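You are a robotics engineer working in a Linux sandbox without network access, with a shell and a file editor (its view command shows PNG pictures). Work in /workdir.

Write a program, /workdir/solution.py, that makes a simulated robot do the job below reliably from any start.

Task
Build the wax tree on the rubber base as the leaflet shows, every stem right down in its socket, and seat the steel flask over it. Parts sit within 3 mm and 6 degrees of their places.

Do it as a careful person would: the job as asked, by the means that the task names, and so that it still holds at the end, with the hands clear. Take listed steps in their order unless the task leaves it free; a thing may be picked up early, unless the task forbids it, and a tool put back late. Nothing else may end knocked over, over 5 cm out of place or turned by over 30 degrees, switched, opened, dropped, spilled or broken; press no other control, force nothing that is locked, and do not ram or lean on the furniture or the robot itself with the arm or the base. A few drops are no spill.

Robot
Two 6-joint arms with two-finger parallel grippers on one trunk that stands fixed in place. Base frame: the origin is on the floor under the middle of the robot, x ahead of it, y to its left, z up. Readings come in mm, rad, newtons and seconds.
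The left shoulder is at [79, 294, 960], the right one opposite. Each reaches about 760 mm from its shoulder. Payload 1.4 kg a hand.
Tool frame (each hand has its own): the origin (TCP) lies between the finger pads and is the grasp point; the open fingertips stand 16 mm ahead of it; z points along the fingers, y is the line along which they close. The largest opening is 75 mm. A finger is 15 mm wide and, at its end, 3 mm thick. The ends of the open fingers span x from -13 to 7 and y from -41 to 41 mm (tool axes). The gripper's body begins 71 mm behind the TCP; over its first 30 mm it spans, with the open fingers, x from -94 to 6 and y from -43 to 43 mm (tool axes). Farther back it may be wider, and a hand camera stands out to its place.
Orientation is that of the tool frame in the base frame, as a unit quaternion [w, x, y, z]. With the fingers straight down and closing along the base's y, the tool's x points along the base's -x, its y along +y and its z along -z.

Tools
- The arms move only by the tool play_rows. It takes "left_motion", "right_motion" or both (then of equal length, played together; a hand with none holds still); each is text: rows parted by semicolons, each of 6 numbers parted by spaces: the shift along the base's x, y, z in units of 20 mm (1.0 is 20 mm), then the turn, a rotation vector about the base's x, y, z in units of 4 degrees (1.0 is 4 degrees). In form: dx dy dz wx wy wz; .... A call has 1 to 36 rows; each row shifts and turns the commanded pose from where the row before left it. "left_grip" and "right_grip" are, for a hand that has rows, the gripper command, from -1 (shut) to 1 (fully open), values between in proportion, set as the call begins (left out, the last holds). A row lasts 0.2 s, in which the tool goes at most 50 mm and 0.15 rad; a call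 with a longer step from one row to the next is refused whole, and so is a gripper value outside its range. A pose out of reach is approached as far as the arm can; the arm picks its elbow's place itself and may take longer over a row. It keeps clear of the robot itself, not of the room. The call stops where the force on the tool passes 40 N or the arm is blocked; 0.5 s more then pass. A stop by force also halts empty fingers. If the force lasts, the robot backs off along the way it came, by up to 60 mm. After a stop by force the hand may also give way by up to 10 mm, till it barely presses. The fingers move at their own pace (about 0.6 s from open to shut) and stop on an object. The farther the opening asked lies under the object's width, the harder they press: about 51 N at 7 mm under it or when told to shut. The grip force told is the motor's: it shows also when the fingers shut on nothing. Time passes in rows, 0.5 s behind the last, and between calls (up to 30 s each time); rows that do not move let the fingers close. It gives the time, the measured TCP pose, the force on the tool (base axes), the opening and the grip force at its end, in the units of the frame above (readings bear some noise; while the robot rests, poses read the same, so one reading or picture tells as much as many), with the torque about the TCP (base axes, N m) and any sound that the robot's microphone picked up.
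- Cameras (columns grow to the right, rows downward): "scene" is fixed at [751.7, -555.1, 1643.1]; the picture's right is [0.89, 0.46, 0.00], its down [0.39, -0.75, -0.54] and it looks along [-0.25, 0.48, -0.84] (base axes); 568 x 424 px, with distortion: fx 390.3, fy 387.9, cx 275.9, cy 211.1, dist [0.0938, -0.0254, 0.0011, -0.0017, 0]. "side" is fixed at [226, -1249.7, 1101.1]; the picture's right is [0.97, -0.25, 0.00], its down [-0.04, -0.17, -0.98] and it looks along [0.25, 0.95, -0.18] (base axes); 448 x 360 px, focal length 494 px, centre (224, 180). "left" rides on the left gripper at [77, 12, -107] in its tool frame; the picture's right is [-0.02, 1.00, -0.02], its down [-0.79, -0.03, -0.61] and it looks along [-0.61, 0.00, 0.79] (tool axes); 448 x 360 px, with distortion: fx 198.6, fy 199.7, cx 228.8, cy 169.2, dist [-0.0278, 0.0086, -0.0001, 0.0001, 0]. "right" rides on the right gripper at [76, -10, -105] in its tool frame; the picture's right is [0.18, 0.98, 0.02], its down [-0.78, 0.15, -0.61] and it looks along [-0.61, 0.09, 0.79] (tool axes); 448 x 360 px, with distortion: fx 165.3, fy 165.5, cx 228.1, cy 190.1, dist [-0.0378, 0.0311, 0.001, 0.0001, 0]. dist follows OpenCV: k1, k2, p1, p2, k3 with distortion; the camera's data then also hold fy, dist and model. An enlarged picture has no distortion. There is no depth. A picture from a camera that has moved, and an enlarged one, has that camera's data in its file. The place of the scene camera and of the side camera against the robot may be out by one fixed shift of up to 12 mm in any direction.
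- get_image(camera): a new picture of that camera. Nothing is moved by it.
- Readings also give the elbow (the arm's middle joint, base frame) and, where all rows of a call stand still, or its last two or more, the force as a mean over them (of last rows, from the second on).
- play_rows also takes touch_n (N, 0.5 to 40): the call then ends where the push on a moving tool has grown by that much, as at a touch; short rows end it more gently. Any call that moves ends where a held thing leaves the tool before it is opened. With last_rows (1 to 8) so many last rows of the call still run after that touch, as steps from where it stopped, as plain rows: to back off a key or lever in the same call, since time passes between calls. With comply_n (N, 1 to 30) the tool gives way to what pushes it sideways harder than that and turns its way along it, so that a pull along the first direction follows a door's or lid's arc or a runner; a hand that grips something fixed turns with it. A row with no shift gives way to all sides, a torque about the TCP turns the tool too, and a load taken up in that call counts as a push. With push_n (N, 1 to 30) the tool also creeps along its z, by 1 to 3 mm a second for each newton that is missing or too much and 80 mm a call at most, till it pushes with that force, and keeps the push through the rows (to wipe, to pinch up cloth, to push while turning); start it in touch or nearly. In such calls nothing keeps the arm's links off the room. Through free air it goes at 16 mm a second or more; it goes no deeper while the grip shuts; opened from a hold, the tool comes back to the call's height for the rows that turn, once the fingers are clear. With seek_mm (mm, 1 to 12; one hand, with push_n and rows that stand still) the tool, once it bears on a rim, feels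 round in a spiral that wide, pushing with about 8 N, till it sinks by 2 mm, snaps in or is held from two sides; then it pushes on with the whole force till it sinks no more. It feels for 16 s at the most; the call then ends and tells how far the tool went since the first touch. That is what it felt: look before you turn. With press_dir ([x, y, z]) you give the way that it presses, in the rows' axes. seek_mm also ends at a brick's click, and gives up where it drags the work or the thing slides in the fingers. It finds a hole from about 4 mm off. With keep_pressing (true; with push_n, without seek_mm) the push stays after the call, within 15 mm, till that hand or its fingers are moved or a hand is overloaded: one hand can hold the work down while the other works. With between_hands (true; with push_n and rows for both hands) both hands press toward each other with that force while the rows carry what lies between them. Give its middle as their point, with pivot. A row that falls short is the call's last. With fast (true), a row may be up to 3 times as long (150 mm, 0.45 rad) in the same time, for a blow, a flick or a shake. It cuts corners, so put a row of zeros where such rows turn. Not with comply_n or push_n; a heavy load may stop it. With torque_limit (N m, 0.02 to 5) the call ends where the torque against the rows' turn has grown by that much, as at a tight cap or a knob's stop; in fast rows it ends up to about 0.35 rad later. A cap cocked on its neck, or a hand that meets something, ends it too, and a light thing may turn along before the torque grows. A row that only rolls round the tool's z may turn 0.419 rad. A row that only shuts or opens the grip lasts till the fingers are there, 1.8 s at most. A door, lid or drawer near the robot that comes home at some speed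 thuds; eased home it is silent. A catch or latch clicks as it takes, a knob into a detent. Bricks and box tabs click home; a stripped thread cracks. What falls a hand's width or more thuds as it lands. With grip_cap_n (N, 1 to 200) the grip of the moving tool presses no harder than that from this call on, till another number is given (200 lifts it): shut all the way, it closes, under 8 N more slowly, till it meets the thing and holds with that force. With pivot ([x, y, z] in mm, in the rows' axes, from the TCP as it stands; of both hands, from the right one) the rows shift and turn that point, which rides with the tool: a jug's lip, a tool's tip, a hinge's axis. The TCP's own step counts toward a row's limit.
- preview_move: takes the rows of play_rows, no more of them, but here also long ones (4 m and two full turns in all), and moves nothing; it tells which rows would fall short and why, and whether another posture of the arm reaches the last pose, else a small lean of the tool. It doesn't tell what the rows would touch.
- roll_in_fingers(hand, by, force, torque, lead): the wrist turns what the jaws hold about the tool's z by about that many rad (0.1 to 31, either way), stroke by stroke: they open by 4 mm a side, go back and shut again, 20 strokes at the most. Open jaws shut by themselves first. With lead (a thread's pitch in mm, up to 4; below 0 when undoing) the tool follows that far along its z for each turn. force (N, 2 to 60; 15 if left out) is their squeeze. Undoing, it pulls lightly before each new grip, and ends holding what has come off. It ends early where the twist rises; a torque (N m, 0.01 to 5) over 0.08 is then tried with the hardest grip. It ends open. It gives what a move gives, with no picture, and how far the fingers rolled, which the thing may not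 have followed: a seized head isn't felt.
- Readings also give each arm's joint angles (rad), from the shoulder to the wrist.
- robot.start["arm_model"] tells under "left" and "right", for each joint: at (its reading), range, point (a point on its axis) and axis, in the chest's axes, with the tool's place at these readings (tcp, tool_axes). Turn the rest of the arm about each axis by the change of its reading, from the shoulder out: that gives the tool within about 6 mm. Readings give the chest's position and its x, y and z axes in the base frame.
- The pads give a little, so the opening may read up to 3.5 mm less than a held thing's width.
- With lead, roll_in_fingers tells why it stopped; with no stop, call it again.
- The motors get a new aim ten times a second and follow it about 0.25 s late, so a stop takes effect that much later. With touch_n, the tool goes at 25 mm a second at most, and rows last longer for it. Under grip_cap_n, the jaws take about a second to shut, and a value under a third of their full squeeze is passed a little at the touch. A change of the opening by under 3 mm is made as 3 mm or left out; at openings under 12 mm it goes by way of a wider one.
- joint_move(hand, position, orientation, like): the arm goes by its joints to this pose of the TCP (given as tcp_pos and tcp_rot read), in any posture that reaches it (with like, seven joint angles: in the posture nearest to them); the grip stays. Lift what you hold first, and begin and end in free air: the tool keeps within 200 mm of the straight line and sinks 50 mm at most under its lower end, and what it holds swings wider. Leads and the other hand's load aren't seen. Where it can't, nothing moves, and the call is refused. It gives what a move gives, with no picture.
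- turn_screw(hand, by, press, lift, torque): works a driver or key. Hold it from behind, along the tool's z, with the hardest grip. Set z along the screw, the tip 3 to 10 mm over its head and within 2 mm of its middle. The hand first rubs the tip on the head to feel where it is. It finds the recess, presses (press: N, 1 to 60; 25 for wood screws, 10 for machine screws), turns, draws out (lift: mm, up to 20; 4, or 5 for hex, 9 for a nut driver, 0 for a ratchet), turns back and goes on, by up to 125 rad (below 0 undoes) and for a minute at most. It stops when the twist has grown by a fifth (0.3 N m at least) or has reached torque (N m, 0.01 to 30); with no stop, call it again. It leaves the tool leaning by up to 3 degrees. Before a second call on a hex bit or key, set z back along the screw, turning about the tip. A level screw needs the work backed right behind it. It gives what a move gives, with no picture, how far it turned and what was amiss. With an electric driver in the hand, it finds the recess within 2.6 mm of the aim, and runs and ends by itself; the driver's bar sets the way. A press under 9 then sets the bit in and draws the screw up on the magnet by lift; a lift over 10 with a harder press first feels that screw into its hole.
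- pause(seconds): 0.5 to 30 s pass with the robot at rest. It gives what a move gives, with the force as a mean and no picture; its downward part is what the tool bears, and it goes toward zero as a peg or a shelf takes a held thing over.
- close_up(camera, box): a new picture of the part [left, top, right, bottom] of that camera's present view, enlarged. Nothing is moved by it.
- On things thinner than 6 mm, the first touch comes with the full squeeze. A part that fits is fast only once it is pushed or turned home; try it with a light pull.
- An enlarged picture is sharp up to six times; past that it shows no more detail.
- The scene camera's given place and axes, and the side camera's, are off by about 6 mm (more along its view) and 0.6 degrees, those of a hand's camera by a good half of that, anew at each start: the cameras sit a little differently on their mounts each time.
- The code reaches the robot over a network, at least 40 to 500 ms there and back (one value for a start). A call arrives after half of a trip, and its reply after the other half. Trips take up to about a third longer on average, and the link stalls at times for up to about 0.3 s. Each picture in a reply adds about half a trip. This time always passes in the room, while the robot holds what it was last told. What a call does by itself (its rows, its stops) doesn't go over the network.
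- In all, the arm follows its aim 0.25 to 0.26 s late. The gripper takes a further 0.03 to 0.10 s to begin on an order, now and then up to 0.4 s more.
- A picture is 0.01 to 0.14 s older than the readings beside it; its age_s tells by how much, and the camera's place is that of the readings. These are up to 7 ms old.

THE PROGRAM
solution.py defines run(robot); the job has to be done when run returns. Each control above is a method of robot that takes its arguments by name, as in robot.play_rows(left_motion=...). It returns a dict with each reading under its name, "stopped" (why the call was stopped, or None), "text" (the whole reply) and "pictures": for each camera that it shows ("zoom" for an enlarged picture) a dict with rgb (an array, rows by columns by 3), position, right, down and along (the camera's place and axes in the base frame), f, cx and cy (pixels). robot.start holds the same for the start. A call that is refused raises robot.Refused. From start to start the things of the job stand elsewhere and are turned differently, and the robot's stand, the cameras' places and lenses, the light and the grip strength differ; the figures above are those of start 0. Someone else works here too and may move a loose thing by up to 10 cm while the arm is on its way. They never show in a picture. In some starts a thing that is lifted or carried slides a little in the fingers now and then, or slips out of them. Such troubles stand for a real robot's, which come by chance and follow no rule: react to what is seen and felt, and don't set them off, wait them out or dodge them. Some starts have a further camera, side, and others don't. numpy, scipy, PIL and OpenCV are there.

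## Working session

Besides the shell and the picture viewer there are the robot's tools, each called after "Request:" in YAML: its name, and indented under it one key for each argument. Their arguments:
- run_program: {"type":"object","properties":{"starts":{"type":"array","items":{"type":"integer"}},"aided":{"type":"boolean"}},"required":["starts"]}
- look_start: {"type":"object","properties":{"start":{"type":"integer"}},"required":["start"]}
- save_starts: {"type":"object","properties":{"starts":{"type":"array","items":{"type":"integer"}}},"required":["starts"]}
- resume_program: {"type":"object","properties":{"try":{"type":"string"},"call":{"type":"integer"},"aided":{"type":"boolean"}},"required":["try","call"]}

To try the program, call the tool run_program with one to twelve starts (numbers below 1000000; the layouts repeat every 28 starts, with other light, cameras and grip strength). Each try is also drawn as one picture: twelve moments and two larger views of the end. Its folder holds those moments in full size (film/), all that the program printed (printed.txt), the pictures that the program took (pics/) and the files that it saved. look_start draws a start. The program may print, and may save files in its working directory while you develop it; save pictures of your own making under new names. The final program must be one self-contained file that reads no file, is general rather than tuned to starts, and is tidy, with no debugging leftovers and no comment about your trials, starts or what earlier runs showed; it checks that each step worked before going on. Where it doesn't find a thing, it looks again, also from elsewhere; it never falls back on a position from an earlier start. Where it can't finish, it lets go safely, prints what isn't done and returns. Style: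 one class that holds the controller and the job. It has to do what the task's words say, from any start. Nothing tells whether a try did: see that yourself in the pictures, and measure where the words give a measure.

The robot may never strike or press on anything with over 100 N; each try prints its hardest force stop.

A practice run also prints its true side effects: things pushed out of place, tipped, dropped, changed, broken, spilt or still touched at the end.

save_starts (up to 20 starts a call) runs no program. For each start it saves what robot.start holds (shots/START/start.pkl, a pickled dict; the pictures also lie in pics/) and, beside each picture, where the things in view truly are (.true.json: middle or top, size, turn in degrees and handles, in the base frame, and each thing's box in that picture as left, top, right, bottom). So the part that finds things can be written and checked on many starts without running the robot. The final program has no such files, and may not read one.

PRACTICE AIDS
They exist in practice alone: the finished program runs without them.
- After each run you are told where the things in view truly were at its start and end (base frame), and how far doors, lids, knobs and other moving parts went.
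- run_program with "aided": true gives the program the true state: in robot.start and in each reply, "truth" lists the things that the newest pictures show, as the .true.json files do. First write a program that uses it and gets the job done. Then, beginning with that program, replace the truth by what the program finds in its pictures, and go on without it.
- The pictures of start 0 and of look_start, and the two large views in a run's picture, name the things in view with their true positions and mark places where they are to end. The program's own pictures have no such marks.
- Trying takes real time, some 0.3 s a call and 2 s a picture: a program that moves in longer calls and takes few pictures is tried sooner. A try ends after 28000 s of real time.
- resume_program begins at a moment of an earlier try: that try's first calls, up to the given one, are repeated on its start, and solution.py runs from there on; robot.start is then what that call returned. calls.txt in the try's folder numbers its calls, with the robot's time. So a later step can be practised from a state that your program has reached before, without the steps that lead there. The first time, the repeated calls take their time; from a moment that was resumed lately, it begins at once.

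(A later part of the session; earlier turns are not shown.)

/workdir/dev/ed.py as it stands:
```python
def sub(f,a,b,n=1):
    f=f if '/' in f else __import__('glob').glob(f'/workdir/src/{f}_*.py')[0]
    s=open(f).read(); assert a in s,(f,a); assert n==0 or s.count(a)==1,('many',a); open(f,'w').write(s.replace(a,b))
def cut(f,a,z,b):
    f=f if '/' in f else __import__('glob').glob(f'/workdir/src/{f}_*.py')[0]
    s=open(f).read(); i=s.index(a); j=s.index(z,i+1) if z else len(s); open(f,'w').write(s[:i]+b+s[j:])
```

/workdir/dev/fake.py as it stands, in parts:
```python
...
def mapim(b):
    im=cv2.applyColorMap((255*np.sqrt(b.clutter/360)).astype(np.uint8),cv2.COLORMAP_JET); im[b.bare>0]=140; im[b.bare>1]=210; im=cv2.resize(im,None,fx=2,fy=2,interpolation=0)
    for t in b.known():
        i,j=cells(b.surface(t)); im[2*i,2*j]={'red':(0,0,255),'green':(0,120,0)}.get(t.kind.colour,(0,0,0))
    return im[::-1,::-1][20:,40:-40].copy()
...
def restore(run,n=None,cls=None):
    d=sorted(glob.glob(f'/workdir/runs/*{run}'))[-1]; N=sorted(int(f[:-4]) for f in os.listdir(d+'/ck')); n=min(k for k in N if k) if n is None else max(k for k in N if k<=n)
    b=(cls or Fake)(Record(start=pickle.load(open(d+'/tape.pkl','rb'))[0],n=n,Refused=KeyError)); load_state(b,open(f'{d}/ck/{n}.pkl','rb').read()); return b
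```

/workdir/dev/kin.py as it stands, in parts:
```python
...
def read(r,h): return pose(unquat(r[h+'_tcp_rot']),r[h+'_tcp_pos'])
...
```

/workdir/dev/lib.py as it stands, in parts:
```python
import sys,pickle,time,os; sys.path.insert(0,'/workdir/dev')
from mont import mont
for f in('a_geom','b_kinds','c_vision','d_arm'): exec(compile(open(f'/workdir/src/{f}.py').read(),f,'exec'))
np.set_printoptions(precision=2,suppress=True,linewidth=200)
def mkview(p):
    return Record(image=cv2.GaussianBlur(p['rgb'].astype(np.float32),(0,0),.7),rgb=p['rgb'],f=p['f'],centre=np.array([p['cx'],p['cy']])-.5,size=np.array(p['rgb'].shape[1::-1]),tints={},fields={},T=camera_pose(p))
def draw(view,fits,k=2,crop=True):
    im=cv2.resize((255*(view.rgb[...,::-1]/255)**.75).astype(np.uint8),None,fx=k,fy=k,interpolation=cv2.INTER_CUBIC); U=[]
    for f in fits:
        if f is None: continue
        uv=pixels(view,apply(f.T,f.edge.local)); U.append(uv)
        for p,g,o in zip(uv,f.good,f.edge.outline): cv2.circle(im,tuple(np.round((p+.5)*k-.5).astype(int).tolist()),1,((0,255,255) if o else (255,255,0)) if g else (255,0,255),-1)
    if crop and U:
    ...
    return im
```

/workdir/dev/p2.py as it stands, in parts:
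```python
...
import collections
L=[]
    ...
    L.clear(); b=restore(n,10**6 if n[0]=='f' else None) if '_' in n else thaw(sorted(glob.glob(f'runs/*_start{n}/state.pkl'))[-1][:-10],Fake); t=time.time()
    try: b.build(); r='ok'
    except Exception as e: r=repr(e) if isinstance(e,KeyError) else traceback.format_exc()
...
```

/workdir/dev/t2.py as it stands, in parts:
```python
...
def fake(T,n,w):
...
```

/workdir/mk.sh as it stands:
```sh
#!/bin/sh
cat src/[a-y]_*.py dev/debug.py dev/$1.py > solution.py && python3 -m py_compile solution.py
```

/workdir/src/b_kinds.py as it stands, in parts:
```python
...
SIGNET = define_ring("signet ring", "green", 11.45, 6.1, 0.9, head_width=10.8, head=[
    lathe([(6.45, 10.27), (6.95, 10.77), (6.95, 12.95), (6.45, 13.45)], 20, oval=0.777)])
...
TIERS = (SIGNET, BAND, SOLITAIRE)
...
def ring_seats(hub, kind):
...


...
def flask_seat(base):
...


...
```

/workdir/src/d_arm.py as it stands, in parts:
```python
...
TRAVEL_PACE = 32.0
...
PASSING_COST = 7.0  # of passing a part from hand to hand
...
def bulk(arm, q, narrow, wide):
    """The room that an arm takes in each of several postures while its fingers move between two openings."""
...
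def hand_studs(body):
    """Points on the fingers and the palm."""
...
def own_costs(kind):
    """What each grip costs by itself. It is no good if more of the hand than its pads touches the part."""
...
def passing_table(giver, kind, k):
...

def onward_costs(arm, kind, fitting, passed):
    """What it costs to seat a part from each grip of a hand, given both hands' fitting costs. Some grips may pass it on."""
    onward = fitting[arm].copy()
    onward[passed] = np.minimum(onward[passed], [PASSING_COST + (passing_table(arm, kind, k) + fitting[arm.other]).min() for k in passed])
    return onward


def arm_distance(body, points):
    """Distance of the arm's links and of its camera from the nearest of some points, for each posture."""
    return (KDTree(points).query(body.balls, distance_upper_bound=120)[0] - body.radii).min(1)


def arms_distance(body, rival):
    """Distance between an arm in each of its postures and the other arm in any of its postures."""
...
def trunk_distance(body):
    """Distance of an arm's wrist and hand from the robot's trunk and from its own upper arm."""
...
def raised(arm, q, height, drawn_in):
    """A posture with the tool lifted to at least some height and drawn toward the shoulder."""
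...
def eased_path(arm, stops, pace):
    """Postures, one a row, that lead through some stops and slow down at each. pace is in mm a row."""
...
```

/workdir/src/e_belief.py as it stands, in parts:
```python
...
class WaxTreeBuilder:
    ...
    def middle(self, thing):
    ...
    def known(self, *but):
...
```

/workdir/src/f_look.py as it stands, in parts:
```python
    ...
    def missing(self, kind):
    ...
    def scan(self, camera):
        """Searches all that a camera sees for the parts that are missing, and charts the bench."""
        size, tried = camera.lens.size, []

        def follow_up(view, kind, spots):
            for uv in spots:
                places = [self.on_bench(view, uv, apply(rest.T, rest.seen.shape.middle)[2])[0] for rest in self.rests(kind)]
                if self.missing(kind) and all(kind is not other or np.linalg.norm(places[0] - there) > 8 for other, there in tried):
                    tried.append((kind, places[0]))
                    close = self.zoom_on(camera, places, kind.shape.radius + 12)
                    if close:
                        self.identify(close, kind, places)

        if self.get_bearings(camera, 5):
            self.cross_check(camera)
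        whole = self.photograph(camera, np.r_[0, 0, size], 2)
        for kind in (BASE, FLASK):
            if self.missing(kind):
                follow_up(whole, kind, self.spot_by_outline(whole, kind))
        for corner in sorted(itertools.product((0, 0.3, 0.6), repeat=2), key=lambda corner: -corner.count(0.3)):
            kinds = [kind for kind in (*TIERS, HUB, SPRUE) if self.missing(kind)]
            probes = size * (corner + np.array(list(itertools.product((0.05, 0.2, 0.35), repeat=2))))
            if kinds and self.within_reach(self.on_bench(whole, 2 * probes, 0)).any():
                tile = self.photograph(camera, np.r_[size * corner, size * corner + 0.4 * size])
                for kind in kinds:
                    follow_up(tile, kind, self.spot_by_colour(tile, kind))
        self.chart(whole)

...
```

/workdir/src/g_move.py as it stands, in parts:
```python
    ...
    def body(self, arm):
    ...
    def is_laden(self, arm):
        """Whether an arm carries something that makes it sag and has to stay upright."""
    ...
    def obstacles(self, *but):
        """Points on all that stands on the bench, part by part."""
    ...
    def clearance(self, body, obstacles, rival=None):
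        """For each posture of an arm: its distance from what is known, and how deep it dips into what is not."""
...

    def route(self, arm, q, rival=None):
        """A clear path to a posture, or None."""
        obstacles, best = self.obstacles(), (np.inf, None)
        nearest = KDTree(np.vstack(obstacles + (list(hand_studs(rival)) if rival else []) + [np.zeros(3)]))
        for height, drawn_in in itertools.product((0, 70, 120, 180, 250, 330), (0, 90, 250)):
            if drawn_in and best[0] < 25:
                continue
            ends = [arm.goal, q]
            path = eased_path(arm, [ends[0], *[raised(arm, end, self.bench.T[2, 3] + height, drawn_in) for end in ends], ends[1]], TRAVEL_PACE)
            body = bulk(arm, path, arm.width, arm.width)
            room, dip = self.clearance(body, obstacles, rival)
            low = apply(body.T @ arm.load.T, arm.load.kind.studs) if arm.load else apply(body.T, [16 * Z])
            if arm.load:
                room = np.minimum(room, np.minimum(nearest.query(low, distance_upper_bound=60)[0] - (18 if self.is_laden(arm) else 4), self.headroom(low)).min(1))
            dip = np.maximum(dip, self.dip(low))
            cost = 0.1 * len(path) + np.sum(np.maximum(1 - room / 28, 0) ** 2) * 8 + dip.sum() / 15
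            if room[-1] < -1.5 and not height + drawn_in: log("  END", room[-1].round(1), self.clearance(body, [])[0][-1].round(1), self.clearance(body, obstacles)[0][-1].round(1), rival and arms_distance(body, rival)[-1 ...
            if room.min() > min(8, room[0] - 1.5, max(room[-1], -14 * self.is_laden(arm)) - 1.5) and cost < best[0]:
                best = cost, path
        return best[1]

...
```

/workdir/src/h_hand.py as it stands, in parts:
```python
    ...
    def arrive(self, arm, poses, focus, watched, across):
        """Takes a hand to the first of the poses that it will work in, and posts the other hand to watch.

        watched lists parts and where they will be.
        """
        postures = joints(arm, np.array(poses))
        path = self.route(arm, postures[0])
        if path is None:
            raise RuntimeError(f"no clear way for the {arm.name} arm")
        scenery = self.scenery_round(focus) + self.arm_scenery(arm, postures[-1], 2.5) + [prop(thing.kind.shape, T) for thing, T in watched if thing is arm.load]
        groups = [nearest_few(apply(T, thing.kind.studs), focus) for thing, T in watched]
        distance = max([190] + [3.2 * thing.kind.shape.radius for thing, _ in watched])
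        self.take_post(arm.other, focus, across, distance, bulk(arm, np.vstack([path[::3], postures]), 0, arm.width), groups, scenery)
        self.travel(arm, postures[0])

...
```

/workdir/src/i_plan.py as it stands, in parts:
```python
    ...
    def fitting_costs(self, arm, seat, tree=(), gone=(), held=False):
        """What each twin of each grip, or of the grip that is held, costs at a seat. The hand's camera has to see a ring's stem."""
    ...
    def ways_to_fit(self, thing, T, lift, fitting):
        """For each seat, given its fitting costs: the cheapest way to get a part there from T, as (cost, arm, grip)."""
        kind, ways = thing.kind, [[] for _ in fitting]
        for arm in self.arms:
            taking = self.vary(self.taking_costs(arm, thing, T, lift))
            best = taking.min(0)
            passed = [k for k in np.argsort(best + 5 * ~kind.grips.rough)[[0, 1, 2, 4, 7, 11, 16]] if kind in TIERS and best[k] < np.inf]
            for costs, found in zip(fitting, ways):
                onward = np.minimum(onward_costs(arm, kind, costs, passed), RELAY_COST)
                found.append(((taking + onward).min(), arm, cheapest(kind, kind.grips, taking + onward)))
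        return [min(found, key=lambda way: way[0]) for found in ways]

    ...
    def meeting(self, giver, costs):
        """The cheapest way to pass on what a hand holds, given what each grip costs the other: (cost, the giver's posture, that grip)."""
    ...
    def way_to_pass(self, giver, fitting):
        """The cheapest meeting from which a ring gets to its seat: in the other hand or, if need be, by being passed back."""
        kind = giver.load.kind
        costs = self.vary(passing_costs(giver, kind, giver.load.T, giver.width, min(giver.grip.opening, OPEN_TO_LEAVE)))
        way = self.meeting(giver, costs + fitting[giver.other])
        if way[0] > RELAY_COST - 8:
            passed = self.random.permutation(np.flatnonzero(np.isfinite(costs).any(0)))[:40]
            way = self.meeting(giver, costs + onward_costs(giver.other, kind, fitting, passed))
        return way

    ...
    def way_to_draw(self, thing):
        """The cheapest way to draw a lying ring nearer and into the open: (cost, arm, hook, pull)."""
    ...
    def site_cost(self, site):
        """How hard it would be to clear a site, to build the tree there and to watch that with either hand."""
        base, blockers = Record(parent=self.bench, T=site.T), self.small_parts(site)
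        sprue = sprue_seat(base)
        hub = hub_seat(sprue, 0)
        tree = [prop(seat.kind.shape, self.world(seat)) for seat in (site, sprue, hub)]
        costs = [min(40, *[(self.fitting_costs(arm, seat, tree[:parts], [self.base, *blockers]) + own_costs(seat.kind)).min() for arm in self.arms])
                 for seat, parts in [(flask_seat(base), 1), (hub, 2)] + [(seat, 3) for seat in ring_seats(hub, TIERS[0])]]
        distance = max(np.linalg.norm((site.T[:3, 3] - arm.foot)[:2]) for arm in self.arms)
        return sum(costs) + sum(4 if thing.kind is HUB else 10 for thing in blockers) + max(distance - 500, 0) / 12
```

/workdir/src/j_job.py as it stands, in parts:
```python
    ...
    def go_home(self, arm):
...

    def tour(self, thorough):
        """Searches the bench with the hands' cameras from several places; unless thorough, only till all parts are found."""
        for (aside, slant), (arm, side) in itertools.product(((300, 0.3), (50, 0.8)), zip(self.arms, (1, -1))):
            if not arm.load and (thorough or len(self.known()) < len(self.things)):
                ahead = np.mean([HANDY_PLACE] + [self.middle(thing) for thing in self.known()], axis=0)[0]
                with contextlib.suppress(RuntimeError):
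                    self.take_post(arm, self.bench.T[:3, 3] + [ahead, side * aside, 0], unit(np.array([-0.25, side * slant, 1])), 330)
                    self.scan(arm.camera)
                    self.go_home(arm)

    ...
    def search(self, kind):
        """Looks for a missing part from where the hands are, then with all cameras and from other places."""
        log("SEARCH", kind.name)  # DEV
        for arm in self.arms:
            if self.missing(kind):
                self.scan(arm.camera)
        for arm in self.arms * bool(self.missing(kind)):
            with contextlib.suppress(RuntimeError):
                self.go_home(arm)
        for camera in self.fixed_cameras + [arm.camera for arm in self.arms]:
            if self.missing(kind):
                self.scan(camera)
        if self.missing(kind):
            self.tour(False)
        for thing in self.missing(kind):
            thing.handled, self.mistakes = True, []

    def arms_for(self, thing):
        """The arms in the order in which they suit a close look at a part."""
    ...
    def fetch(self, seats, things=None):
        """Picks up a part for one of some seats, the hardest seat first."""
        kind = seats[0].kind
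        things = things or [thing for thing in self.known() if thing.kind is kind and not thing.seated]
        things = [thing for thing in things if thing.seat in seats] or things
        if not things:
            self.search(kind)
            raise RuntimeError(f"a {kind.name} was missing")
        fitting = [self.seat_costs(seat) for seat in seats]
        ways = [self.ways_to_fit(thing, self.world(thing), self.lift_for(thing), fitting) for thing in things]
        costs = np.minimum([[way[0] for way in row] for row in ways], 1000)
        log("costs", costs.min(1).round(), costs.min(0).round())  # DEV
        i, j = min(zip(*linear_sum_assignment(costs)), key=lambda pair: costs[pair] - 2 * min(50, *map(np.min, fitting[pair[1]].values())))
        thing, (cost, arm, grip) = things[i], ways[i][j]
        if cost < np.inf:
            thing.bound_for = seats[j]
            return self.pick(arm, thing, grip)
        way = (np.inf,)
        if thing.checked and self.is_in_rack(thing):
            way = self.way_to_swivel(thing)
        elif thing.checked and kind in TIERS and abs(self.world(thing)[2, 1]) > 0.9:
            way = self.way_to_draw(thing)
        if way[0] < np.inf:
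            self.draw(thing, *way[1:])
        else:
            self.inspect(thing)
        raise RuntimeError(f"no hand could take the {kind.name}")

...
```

```bash
cd /workdir && export OMP_NUM_THREADS=1 OPENBLAS_NUM_THREADS=1 && cat > /tmp/e.py <<'E'
exec(open('/workdir/dev/ed.py').read())
cut('d',"def onward_costs(","def arm_distance(",'''def onward_costs(arm, kind, taking, fitting):
    """What it costs to seat a part from each grip of a hand, given both hands' fitting costs. Grips that are cheap to take may pass it on."""
    onward = fitting[arm].copy()
    for k in np.argsort(taking)[:80 * (kind in TIERS)]:
        if taking[k] + PASSING_COST + 4 + fitting[arm.other].min() < (taking + onward).min():
            onward[k] = min(onward[k], PASSING_COST + (passing_table(arm, kind, k) + fitting[arm.other]).min())
    return onward


''')
cut('i',"            best = taking.min(0)\n","            for costs, found in zip","")
sub('i',"onward_costs(arm, kind, costs, passed)","onward_costs(arm, kind, taking.min(0), costs)")
cut('i',"            passed = self.random.permutation","        return way","            way = self.meeting(giver, costs + onward_costs(giver.other, kind, costs.min(0), fitting))\n")
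cut('i',"        costs = [min(40, *[(self.fitting_costs","        distance = max(",'''        far = [self.arms_for(thing)[-1] for thing in filter(self.is_in_rack, self.known())]
        costs = [min(40, *[(self.fitting_costs(arm, seat, tree[:parts], [self.base, *blockers]) + own_costs(seat.kind)).min()
                           + far.count(arm) * (seat.parent is hub) for arm in self.arms])
                 for seat, parts in [(flask_seat(base), 1), (hub, 2)] + [(seat, 3) for seat in ring_seats(hub, TIERS[0])]]
''')
E
python3 /tmp/e.py; sed -i 's/    L.clear(); b=restore\(.*\); t=time.time()/    L.clear(); b=restore\1; t=time.time()\n    for s,u in itertools.combinations(b.known(),2):\n        if gap(s.T,u.T)[0]<10 and s.parent is b.bench: u.T=shift([0,0,0])@u.T; u.T[:3,3]=min((2*p.T[:3,3]-q.T[:3,3] for p in b.known() for q in b.known() if b.is_in_rack(p) and b.is_in_rack(q) and 30<gap(p.T,q.T)[0]<48),key=lambda x:np.linalg.norm(x-s.T[:3,3])+999*any(np.linalg.norm(x-o.T[:3,3])<20 for o in b.known())); u.T[2,3]=s.T[2,3]; b.clutter=np.where(np.linalg.norm((BENCH_GRID-u.T[:3,3])[...,:2],axis=-1)<60,np.minimum(b.clutter,17),b.clutter)/' dev/p2.py
(python3 dev/p2.py 035_start45,035_start47,035_start49,035_start33 > /tmp/a.txt 2>&1 &) ; python3 dev/p2.py 035_start50,035_start44,035_start51,035_start53,035_start54 > /tmp/b.txt 2>&1; cat /tmp/a.txt /tmp/b.txt
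```

```text
035_start45 ok {'PICK': 20, 'SET': 3, 'INSERT': 17, 'PASS': 5} calls 831 rows 5093 t 87 [ 537. -115.] 87 62 [435. -90.] set()
035_start47 ok {'PICK': 18, 'SET': 1, 'INSERT': 17, 'PASS': 6, 'END': 1, 'INSPECT': 2, 'TROUBLE': 4, 'DRAW': 2} calls 875 rows 4893 t 56 [517.   6.] 68 26 [395.  55.] {'no hand could take the signet ring'}
035_start49 ok {'PICK': 18, 'SET': 1, 'INSERT': 17, 'PASS': 5, 'END': 2} calls 798 rows 4646 t 56 [477.  62.] 42 24 [370.  50.] set()
035_start33 ok {'PICK': 18, 'SET': 1, 'INSERT': 17, 'PASS': 5} calls 795 rows 4674 t 51 [ 522. -223.] 77 33 [355. 205.] set()
035_start50 KeyError('gave up') {'PICK': 24, 'SET': 2, 'INSERT': 15, 'PASS': 4, 'END': 1, 'TROUBLE': 7} calls 742 rows 4133 t 87 [535.  85.] 105 44 [435.   0.] {'the right arm finds no way to make room'}
035_start44 ok {'PICK': 19, 'SET': 2, 'INSERT': 17, 'PASS': 4, 'END': 1, 'INSPECT': 5, 'TROUBLE': 5} calls 834 rows 4652 t 58 [469.  39.] 40 26 [400.  65.] {'no hand could take the flask'}
035_start51 ok {'PICK': 18, 'SET': 1, 'INSERT': 17, 'PASS': 4} calls 784 rows 4321 t 50 [429.   4.] 45 29 [370.  15.] set()
035_start53 KeyError('gave up') {'PICK': 10, 'SET': 1, 'INSERT': 2, 'TROUBLE': 7} calls 210 rows 652 t 28 [ 345. -216.] 47 41 [315.  55.] {'no clear way for the right arm'}
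035_start54 ok {'PICK': 18, 'SET': 1, 'INSERT': 17, 'PASS': 5, 'END': 2} calls 787 rows 4414 t 58 [450. -37.] 46 26 [345.  20.] set()
```

```bash
cd /workdir && export OMP_NUM_THREADS=1 OPENBLAS_NUM_THREADS=1 && (python3 dev/p2.py 035_start53 v > /tmp/a.txt 2>&1 &) ; python3 dev/p2.py 035_start50 v > /tmp/b.txt 2>&1; grep -v "dock\|closed\|in hand\|^costs" /tmp/a.txt | tail -20 | head -12| cut -c1-150;  grep -v "dock\|closed\|in hand\|^costs" /tmp/b.txt | tail -20 | head -10 | cut -c1-150; cat > /tmp/w4.py <<'E'
exec(open('/workdir/dev/fake.py').read())
for r in sys.argv[1:]:
    b=restore(r,1)
    for a in b.arms: print(r,a.name,a.goal.round(2),a.T[:3,3].round(),'room',b.clearance(b.body(a),b.obstacles())[0].round(),'arms',arms_distance(b.body(a),b.body(a.other)).round(),'trunk',trunk_distance(b.body(a)).round())
E
python3 /tmp/w4.py f_53 f_50
```

```text
  direct 1.0 passing inf
INSERT sprue right [ 0. -0.  1.]
PICK hub [ 488. -276.  754.] right 16.1 [-0.6  0.  -0.8 19.  -0.  30.4] pitch 50
  direct 4.3 passing inf
INSERT hub right [ 0. -0.  1.]
PICK signet ring [ 480. -100.  740.] right 3.0 [ 0.9  0.  -0.5 23.3  0.   4.8] pitch 66
TROUBLE [204] no clear way for the right arm
PICK signet ring [ 480. -100.  740.] right 3.0 [ 0.8 -0.2 -0.5 22.9 -4.1  5. ] pitch 66
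TROUBLE [205] no clear way for the right arm
PICK signet ring [ 480. -100.  740.] right 3.0 [ 0.8 -0.2 -0.5 22.9 -4.1  5. ] pitch 66
TROUBLE [206] no clear way for the right arm
PICK signet ring [ 492. -160.  740.] right 3.0 [ 0.9 -0.  -0.3 24.7 -0.   8. ] pitch 76
  direct 1.9 passing inf
INSERT solitaire left [-0.29  0.5   0.82]
PICK solitaire [563. 246. 771.] left 6.7 [-0.8  0.  -0.6 10.   0.  11. ] pitch 40
  direct 12.1 passing inf
INSERT solitaire left [0.5  0.29 0.82]
PICK solitaire [512. 237. 771.] left 6.7 [-0.8  0.  -0.6 10.  -0.  11. ] pitch 39
TROUBLE [736] the right arm finds no way to make room
PICK solitaire [512. 237. 771.] left 6.7 [-0.8  0.  -0.6 10.  -0.  11. ] pitch 39
TROUBLE [737] the right arm finds no way to make room
PICK solitaire [512. 237. 771.] left 6.7 [-0.8  0.  -0.6 10.  -0.  11. ] pitch 39
f_53 left [-0.12 -1.26  2.05  0.46 -0.94  0.31] [339. 140. 845.] room [61.] arms [107.] trunk [76.]
f_53 right [ 1.   -1.22  1.99  0.11 -0.13  0.16] [296.  36. 819.] room [9.] arms [121.] trunk [14.]
f_50 left [-0.63 -0.7   0.62  1.55  0.24 -1.15] [448.  15. 905.] room [18.] arms [38.] trunk [160.]
f_50 right [ 1.13 -0.67  1.71 -1.16 -1.11  0.81] [411. 125. 896.] room [27.] arms [38.] trunk [27.]
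```

```bash
cd /workdir && export OMP_NUM_THREADS=1 OPENBLAS_NUM_THREADS=1 && cat > /tmp/e.py <<'E'
exec(open('/workdir/dev/ed.py').read())
cut('g',"    def route(self","            body = bulk(arm, path",'''    def route(self, arm, q, rival=None):
        """A clear path to a posture, or None. If no plain way is clear, ways that swerve at random are tried."""
        obstacles, best = self.obstacles(), (np.inf, None)
        nearest = KDTree(np.vstack(obstacles + (list(hand_studs(rival)) if rival else []) + [np.zeros(3)]))
        for swerve, height, drawn_in in itertools.product(np.linspace(0, 0.3, 1 if self.is_laden(arm) else 10), (0, 70, 120, 180, 250, 330), (0, 90, 250)):
            if drawn_in and best[0] < 25 or swerve and best[0] < np.inf:
                continue
            vias = [raised(arm, end + self.random.normal(0, swerve, 6), self.bench.T[2, 3] + height, drawn_in) for end in (arm.goal, q)]
            path = eased_path(arm, [arm.goal, *vias, q], TRAVEL_PACE)
''')
sub('g',"and not height + drawn_in:","and not height + drawn_in + swerve:")
E
python3 /tmp/e.py;  (python3 dev/p2.py f_53  > /tmp/a.txt 2>&1 &) ; sed -i 's/b.build(); r=/b.failures=0; b.build(); r=/' dev/p2.py; python3 dev/p2.py f_50,f_53 v > /tmp/b.txt 2>&1; grep "TROUBLE\|^f_" /tmp/b.txt | cut -c1-200
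```

```text
    print(n,r,dict(c),'calls',b.robot.n,'rows',getattr(b,'rows',0),'t',round(time.time()-t),*[a for a in L if a[0]=='site'][0][1:],{str(a[1]) for a in L if a[0].startswith('TROUBLE')},flush=True)
```

```bash
cd /workdir && export OMP_NUM_THREADS=1 OPENBLAS_NUM_THREADS=1 && sed -i "s/\*\[a for a in L if a\[0\]=='site'\]\[0\]\[1:\]/*([a for a in L if a[0]=='site']+[[]])[0][1:]/" dev/p2.py; tail -8 /tmp/b.txt | cut -c1-100; (python3 dev/p2.py f_53,035_start53,035_start55,034_start43,030_start29,030_start32 > /tmp/a.txt 2>&1 &) ;  python3 dev/p2.py f_50,035_start50,030_start34,030_start35,030_start36,030_start39,034_start46 > /tmp/b.txt 2>&1; cat /tmp/a.txt /tmp/b.txt | cut -c1-250
```

```text
  in hand [0. 0. 0. 0. 0. 0.]
  direct 1.2 passing inf
INSERT flask right [-0. -0.  1.]
Traceback (most recent call last):
  File "/workdir/dev/p2.py", line 15, in <module>
    print(n,r,dict(c),'calls',b.robot.n,'rows',getattr(b,'rows',0),'t',round(time.time()-t),*[a for 
                                                                                             ~~~~~~~
IndexError: list index out of range
f_53 ok {'PICK': 15, 'PASS': 5, 'INSERT': 15, 'INSPECT': 1, 'TROUBLE': 2, 'DRAW': 1} calls 606 rows 4557 t 45 {'no hand could take the solitaire'}
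035_start53 ok {'PICK': 18, 'SET': 1, 'INSERT': 17, 'PASS': 5, 'INSPECT': 1, 'TROUBLE': 2, 'DRAW': 1} calls 808 rows 4544 t 57 [ 345. -216.] 47 41 [315.  55.] {'no hand could take the solitaire'}
035_start55 ok {'PICK': 18, 'SET': 1, 'INSERT': 17, 'PASS': 5} calls 802 rows 4495 t 53 [468. -71.] 70 28 [325.  25.] set()
034_start43 ok {'PICK': 18, 'SET': 1, 'INSERT': 17, 'PASS': 4} calls 776 rows 4523 t 54 [ 508. -199.] 94 36 [320. -60.] set()
030_start29 ok {'PICK': 18, 'SET': 1, 'INSERT': 17, 'PASS': 4, 'END': 2} calls 761 rows 4298 t 59 [413. -61.] 49 29 [320.  20.] set()
030_start32 ok {'PICK': 18, 'SET': 1, 'INSERT': 17, 'PASS': 5, 'INSPECT': 1, 'TROUBLE': 2, 'DRAW': 1} calls 797 rows 4747 t 61 [ 555. -217.] 105 43 [375.  80.] {'no hand could take the signet ring'}
f_50 ok {'PICK': 3, 'INSERT': 2, 'END': 1, 'SET': 1} calls 106 rows 4832 t 24 set()
035_start50 KeyError('gave up') {'PICK': 24, 'SET': 2, 'INSERT': 15, 'PASS': 4, 'END': 1, 'TROUBLE': 7} calls 739 rows 3968 t 155 [535.  85.] 105 44 [435.   0.] {'the right arm finds no way to make room'}
030_start34 ok {'PICK': 18, 'SET': 1, 'INSERT': 17, 'PASS': 4, 'END': 2} calls 750 rows 4252 t 54 [497.  34.] 67 27 [425.  55.] set()
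030_start35 KeyError('gave up') {'PICK': 1, 'SET': 1, 'INSPECT': 7, 'TROUBLE': 7} calls 154 rows 376 t 22 [539. -60.] 101 35 [305.  25.] {'no hand could take the sprue'}
030_start36 ok {'PICK': 19, 'SET': 2, 'INSERT': 17, 'PASS': 4} calls 791 rows 4563 t 57 [ 400. -111.] 48 25 [365. 115.] set()
030_start39 ok {'PICK': 18, 'SET': 1, 'INSERT': 17, 'PASS': 4} calls 757 rows 4275 t 45 [470. -48.] 55 27 [330.  -5.] set()
034_start46 ok {'PICK': 18, 'SET': 1, 'INSERT': 17, 'PASS': 4, 'INSPECT': 1, 'TROUBLE': 2, 'DRAW': 1} calls 800 rows 4551 t 51 [496. -96.] 55 27 [400.   0.] {'no hand could take the signet ring'}
```

```bash
cd /workdir && export OMP_NUM_THREADS=1 OPENBLAS_NUM_THREADS=1 && cat > /tmp/e.py <<'E'
exec(open('/workdir/dev/ed.py').read())
sub('j','''        for arm in self.arms * bool(self.missing(kind)):
            with contextlib.suppress(RuntimeError):
                self.go_home(arm)
''','''        if self.missing(kind):
            self.stand_back()
''')
sub('j','''    def tour(self''','''    def stand_back(self):
        for arm in self.arms * 2:
            with contextlib.suppress(RuntimeError):
                self.go_home(arm)

    def tour(self''')
sub('j','''            self.search(kind)

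    def next_step''','''            self.search(kind)
        if self.failures % 3 == 0:
            self.stand_back()

    def next_step''')
E
python3 /tmp/e.py; python3 dev/p2.py 035_start50 | cut -c1-250; python3 - <<'E'
exec(open('/workdir/dev/fake.py').read())
b=restore('f_74',1); 
for t in b.known():
    if t.kind is SIGNET and not t.seated: print(b.middle(t).round(), b.way_to_draw(t)[0], t.checked)
cv2.imwrite('v/a.png',mapim(b))
E
```

```text
035_start50 ok {'PICK': 23, 'SET': 3, 'INSERT': 17, 'PASS': 4, 'END': 2, 'TROUBLE': 3} calls 846 rows 4806 t 127 [535.  85.] 105 44 [435.   0.] {'the right arm finds no way to make room'}
[688.  27. 746.] -0.6299440372265819 False
[568. 234. 746.] inf True
```

View /workdir/v/a.png

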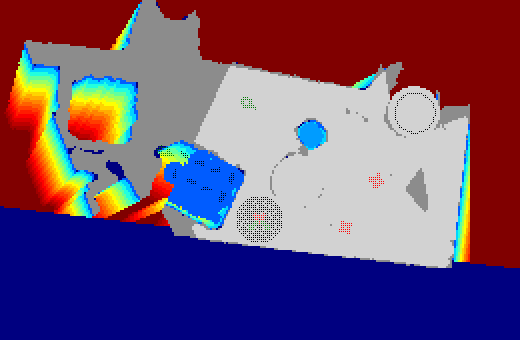

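```bash
cd /workdir && ./mk.sh x6 && rm -rf src_036 && cp -r src src_036 && df -h . | tail -1
```

```text
/dev/vda        252G  8.4G   73G  11% /
```

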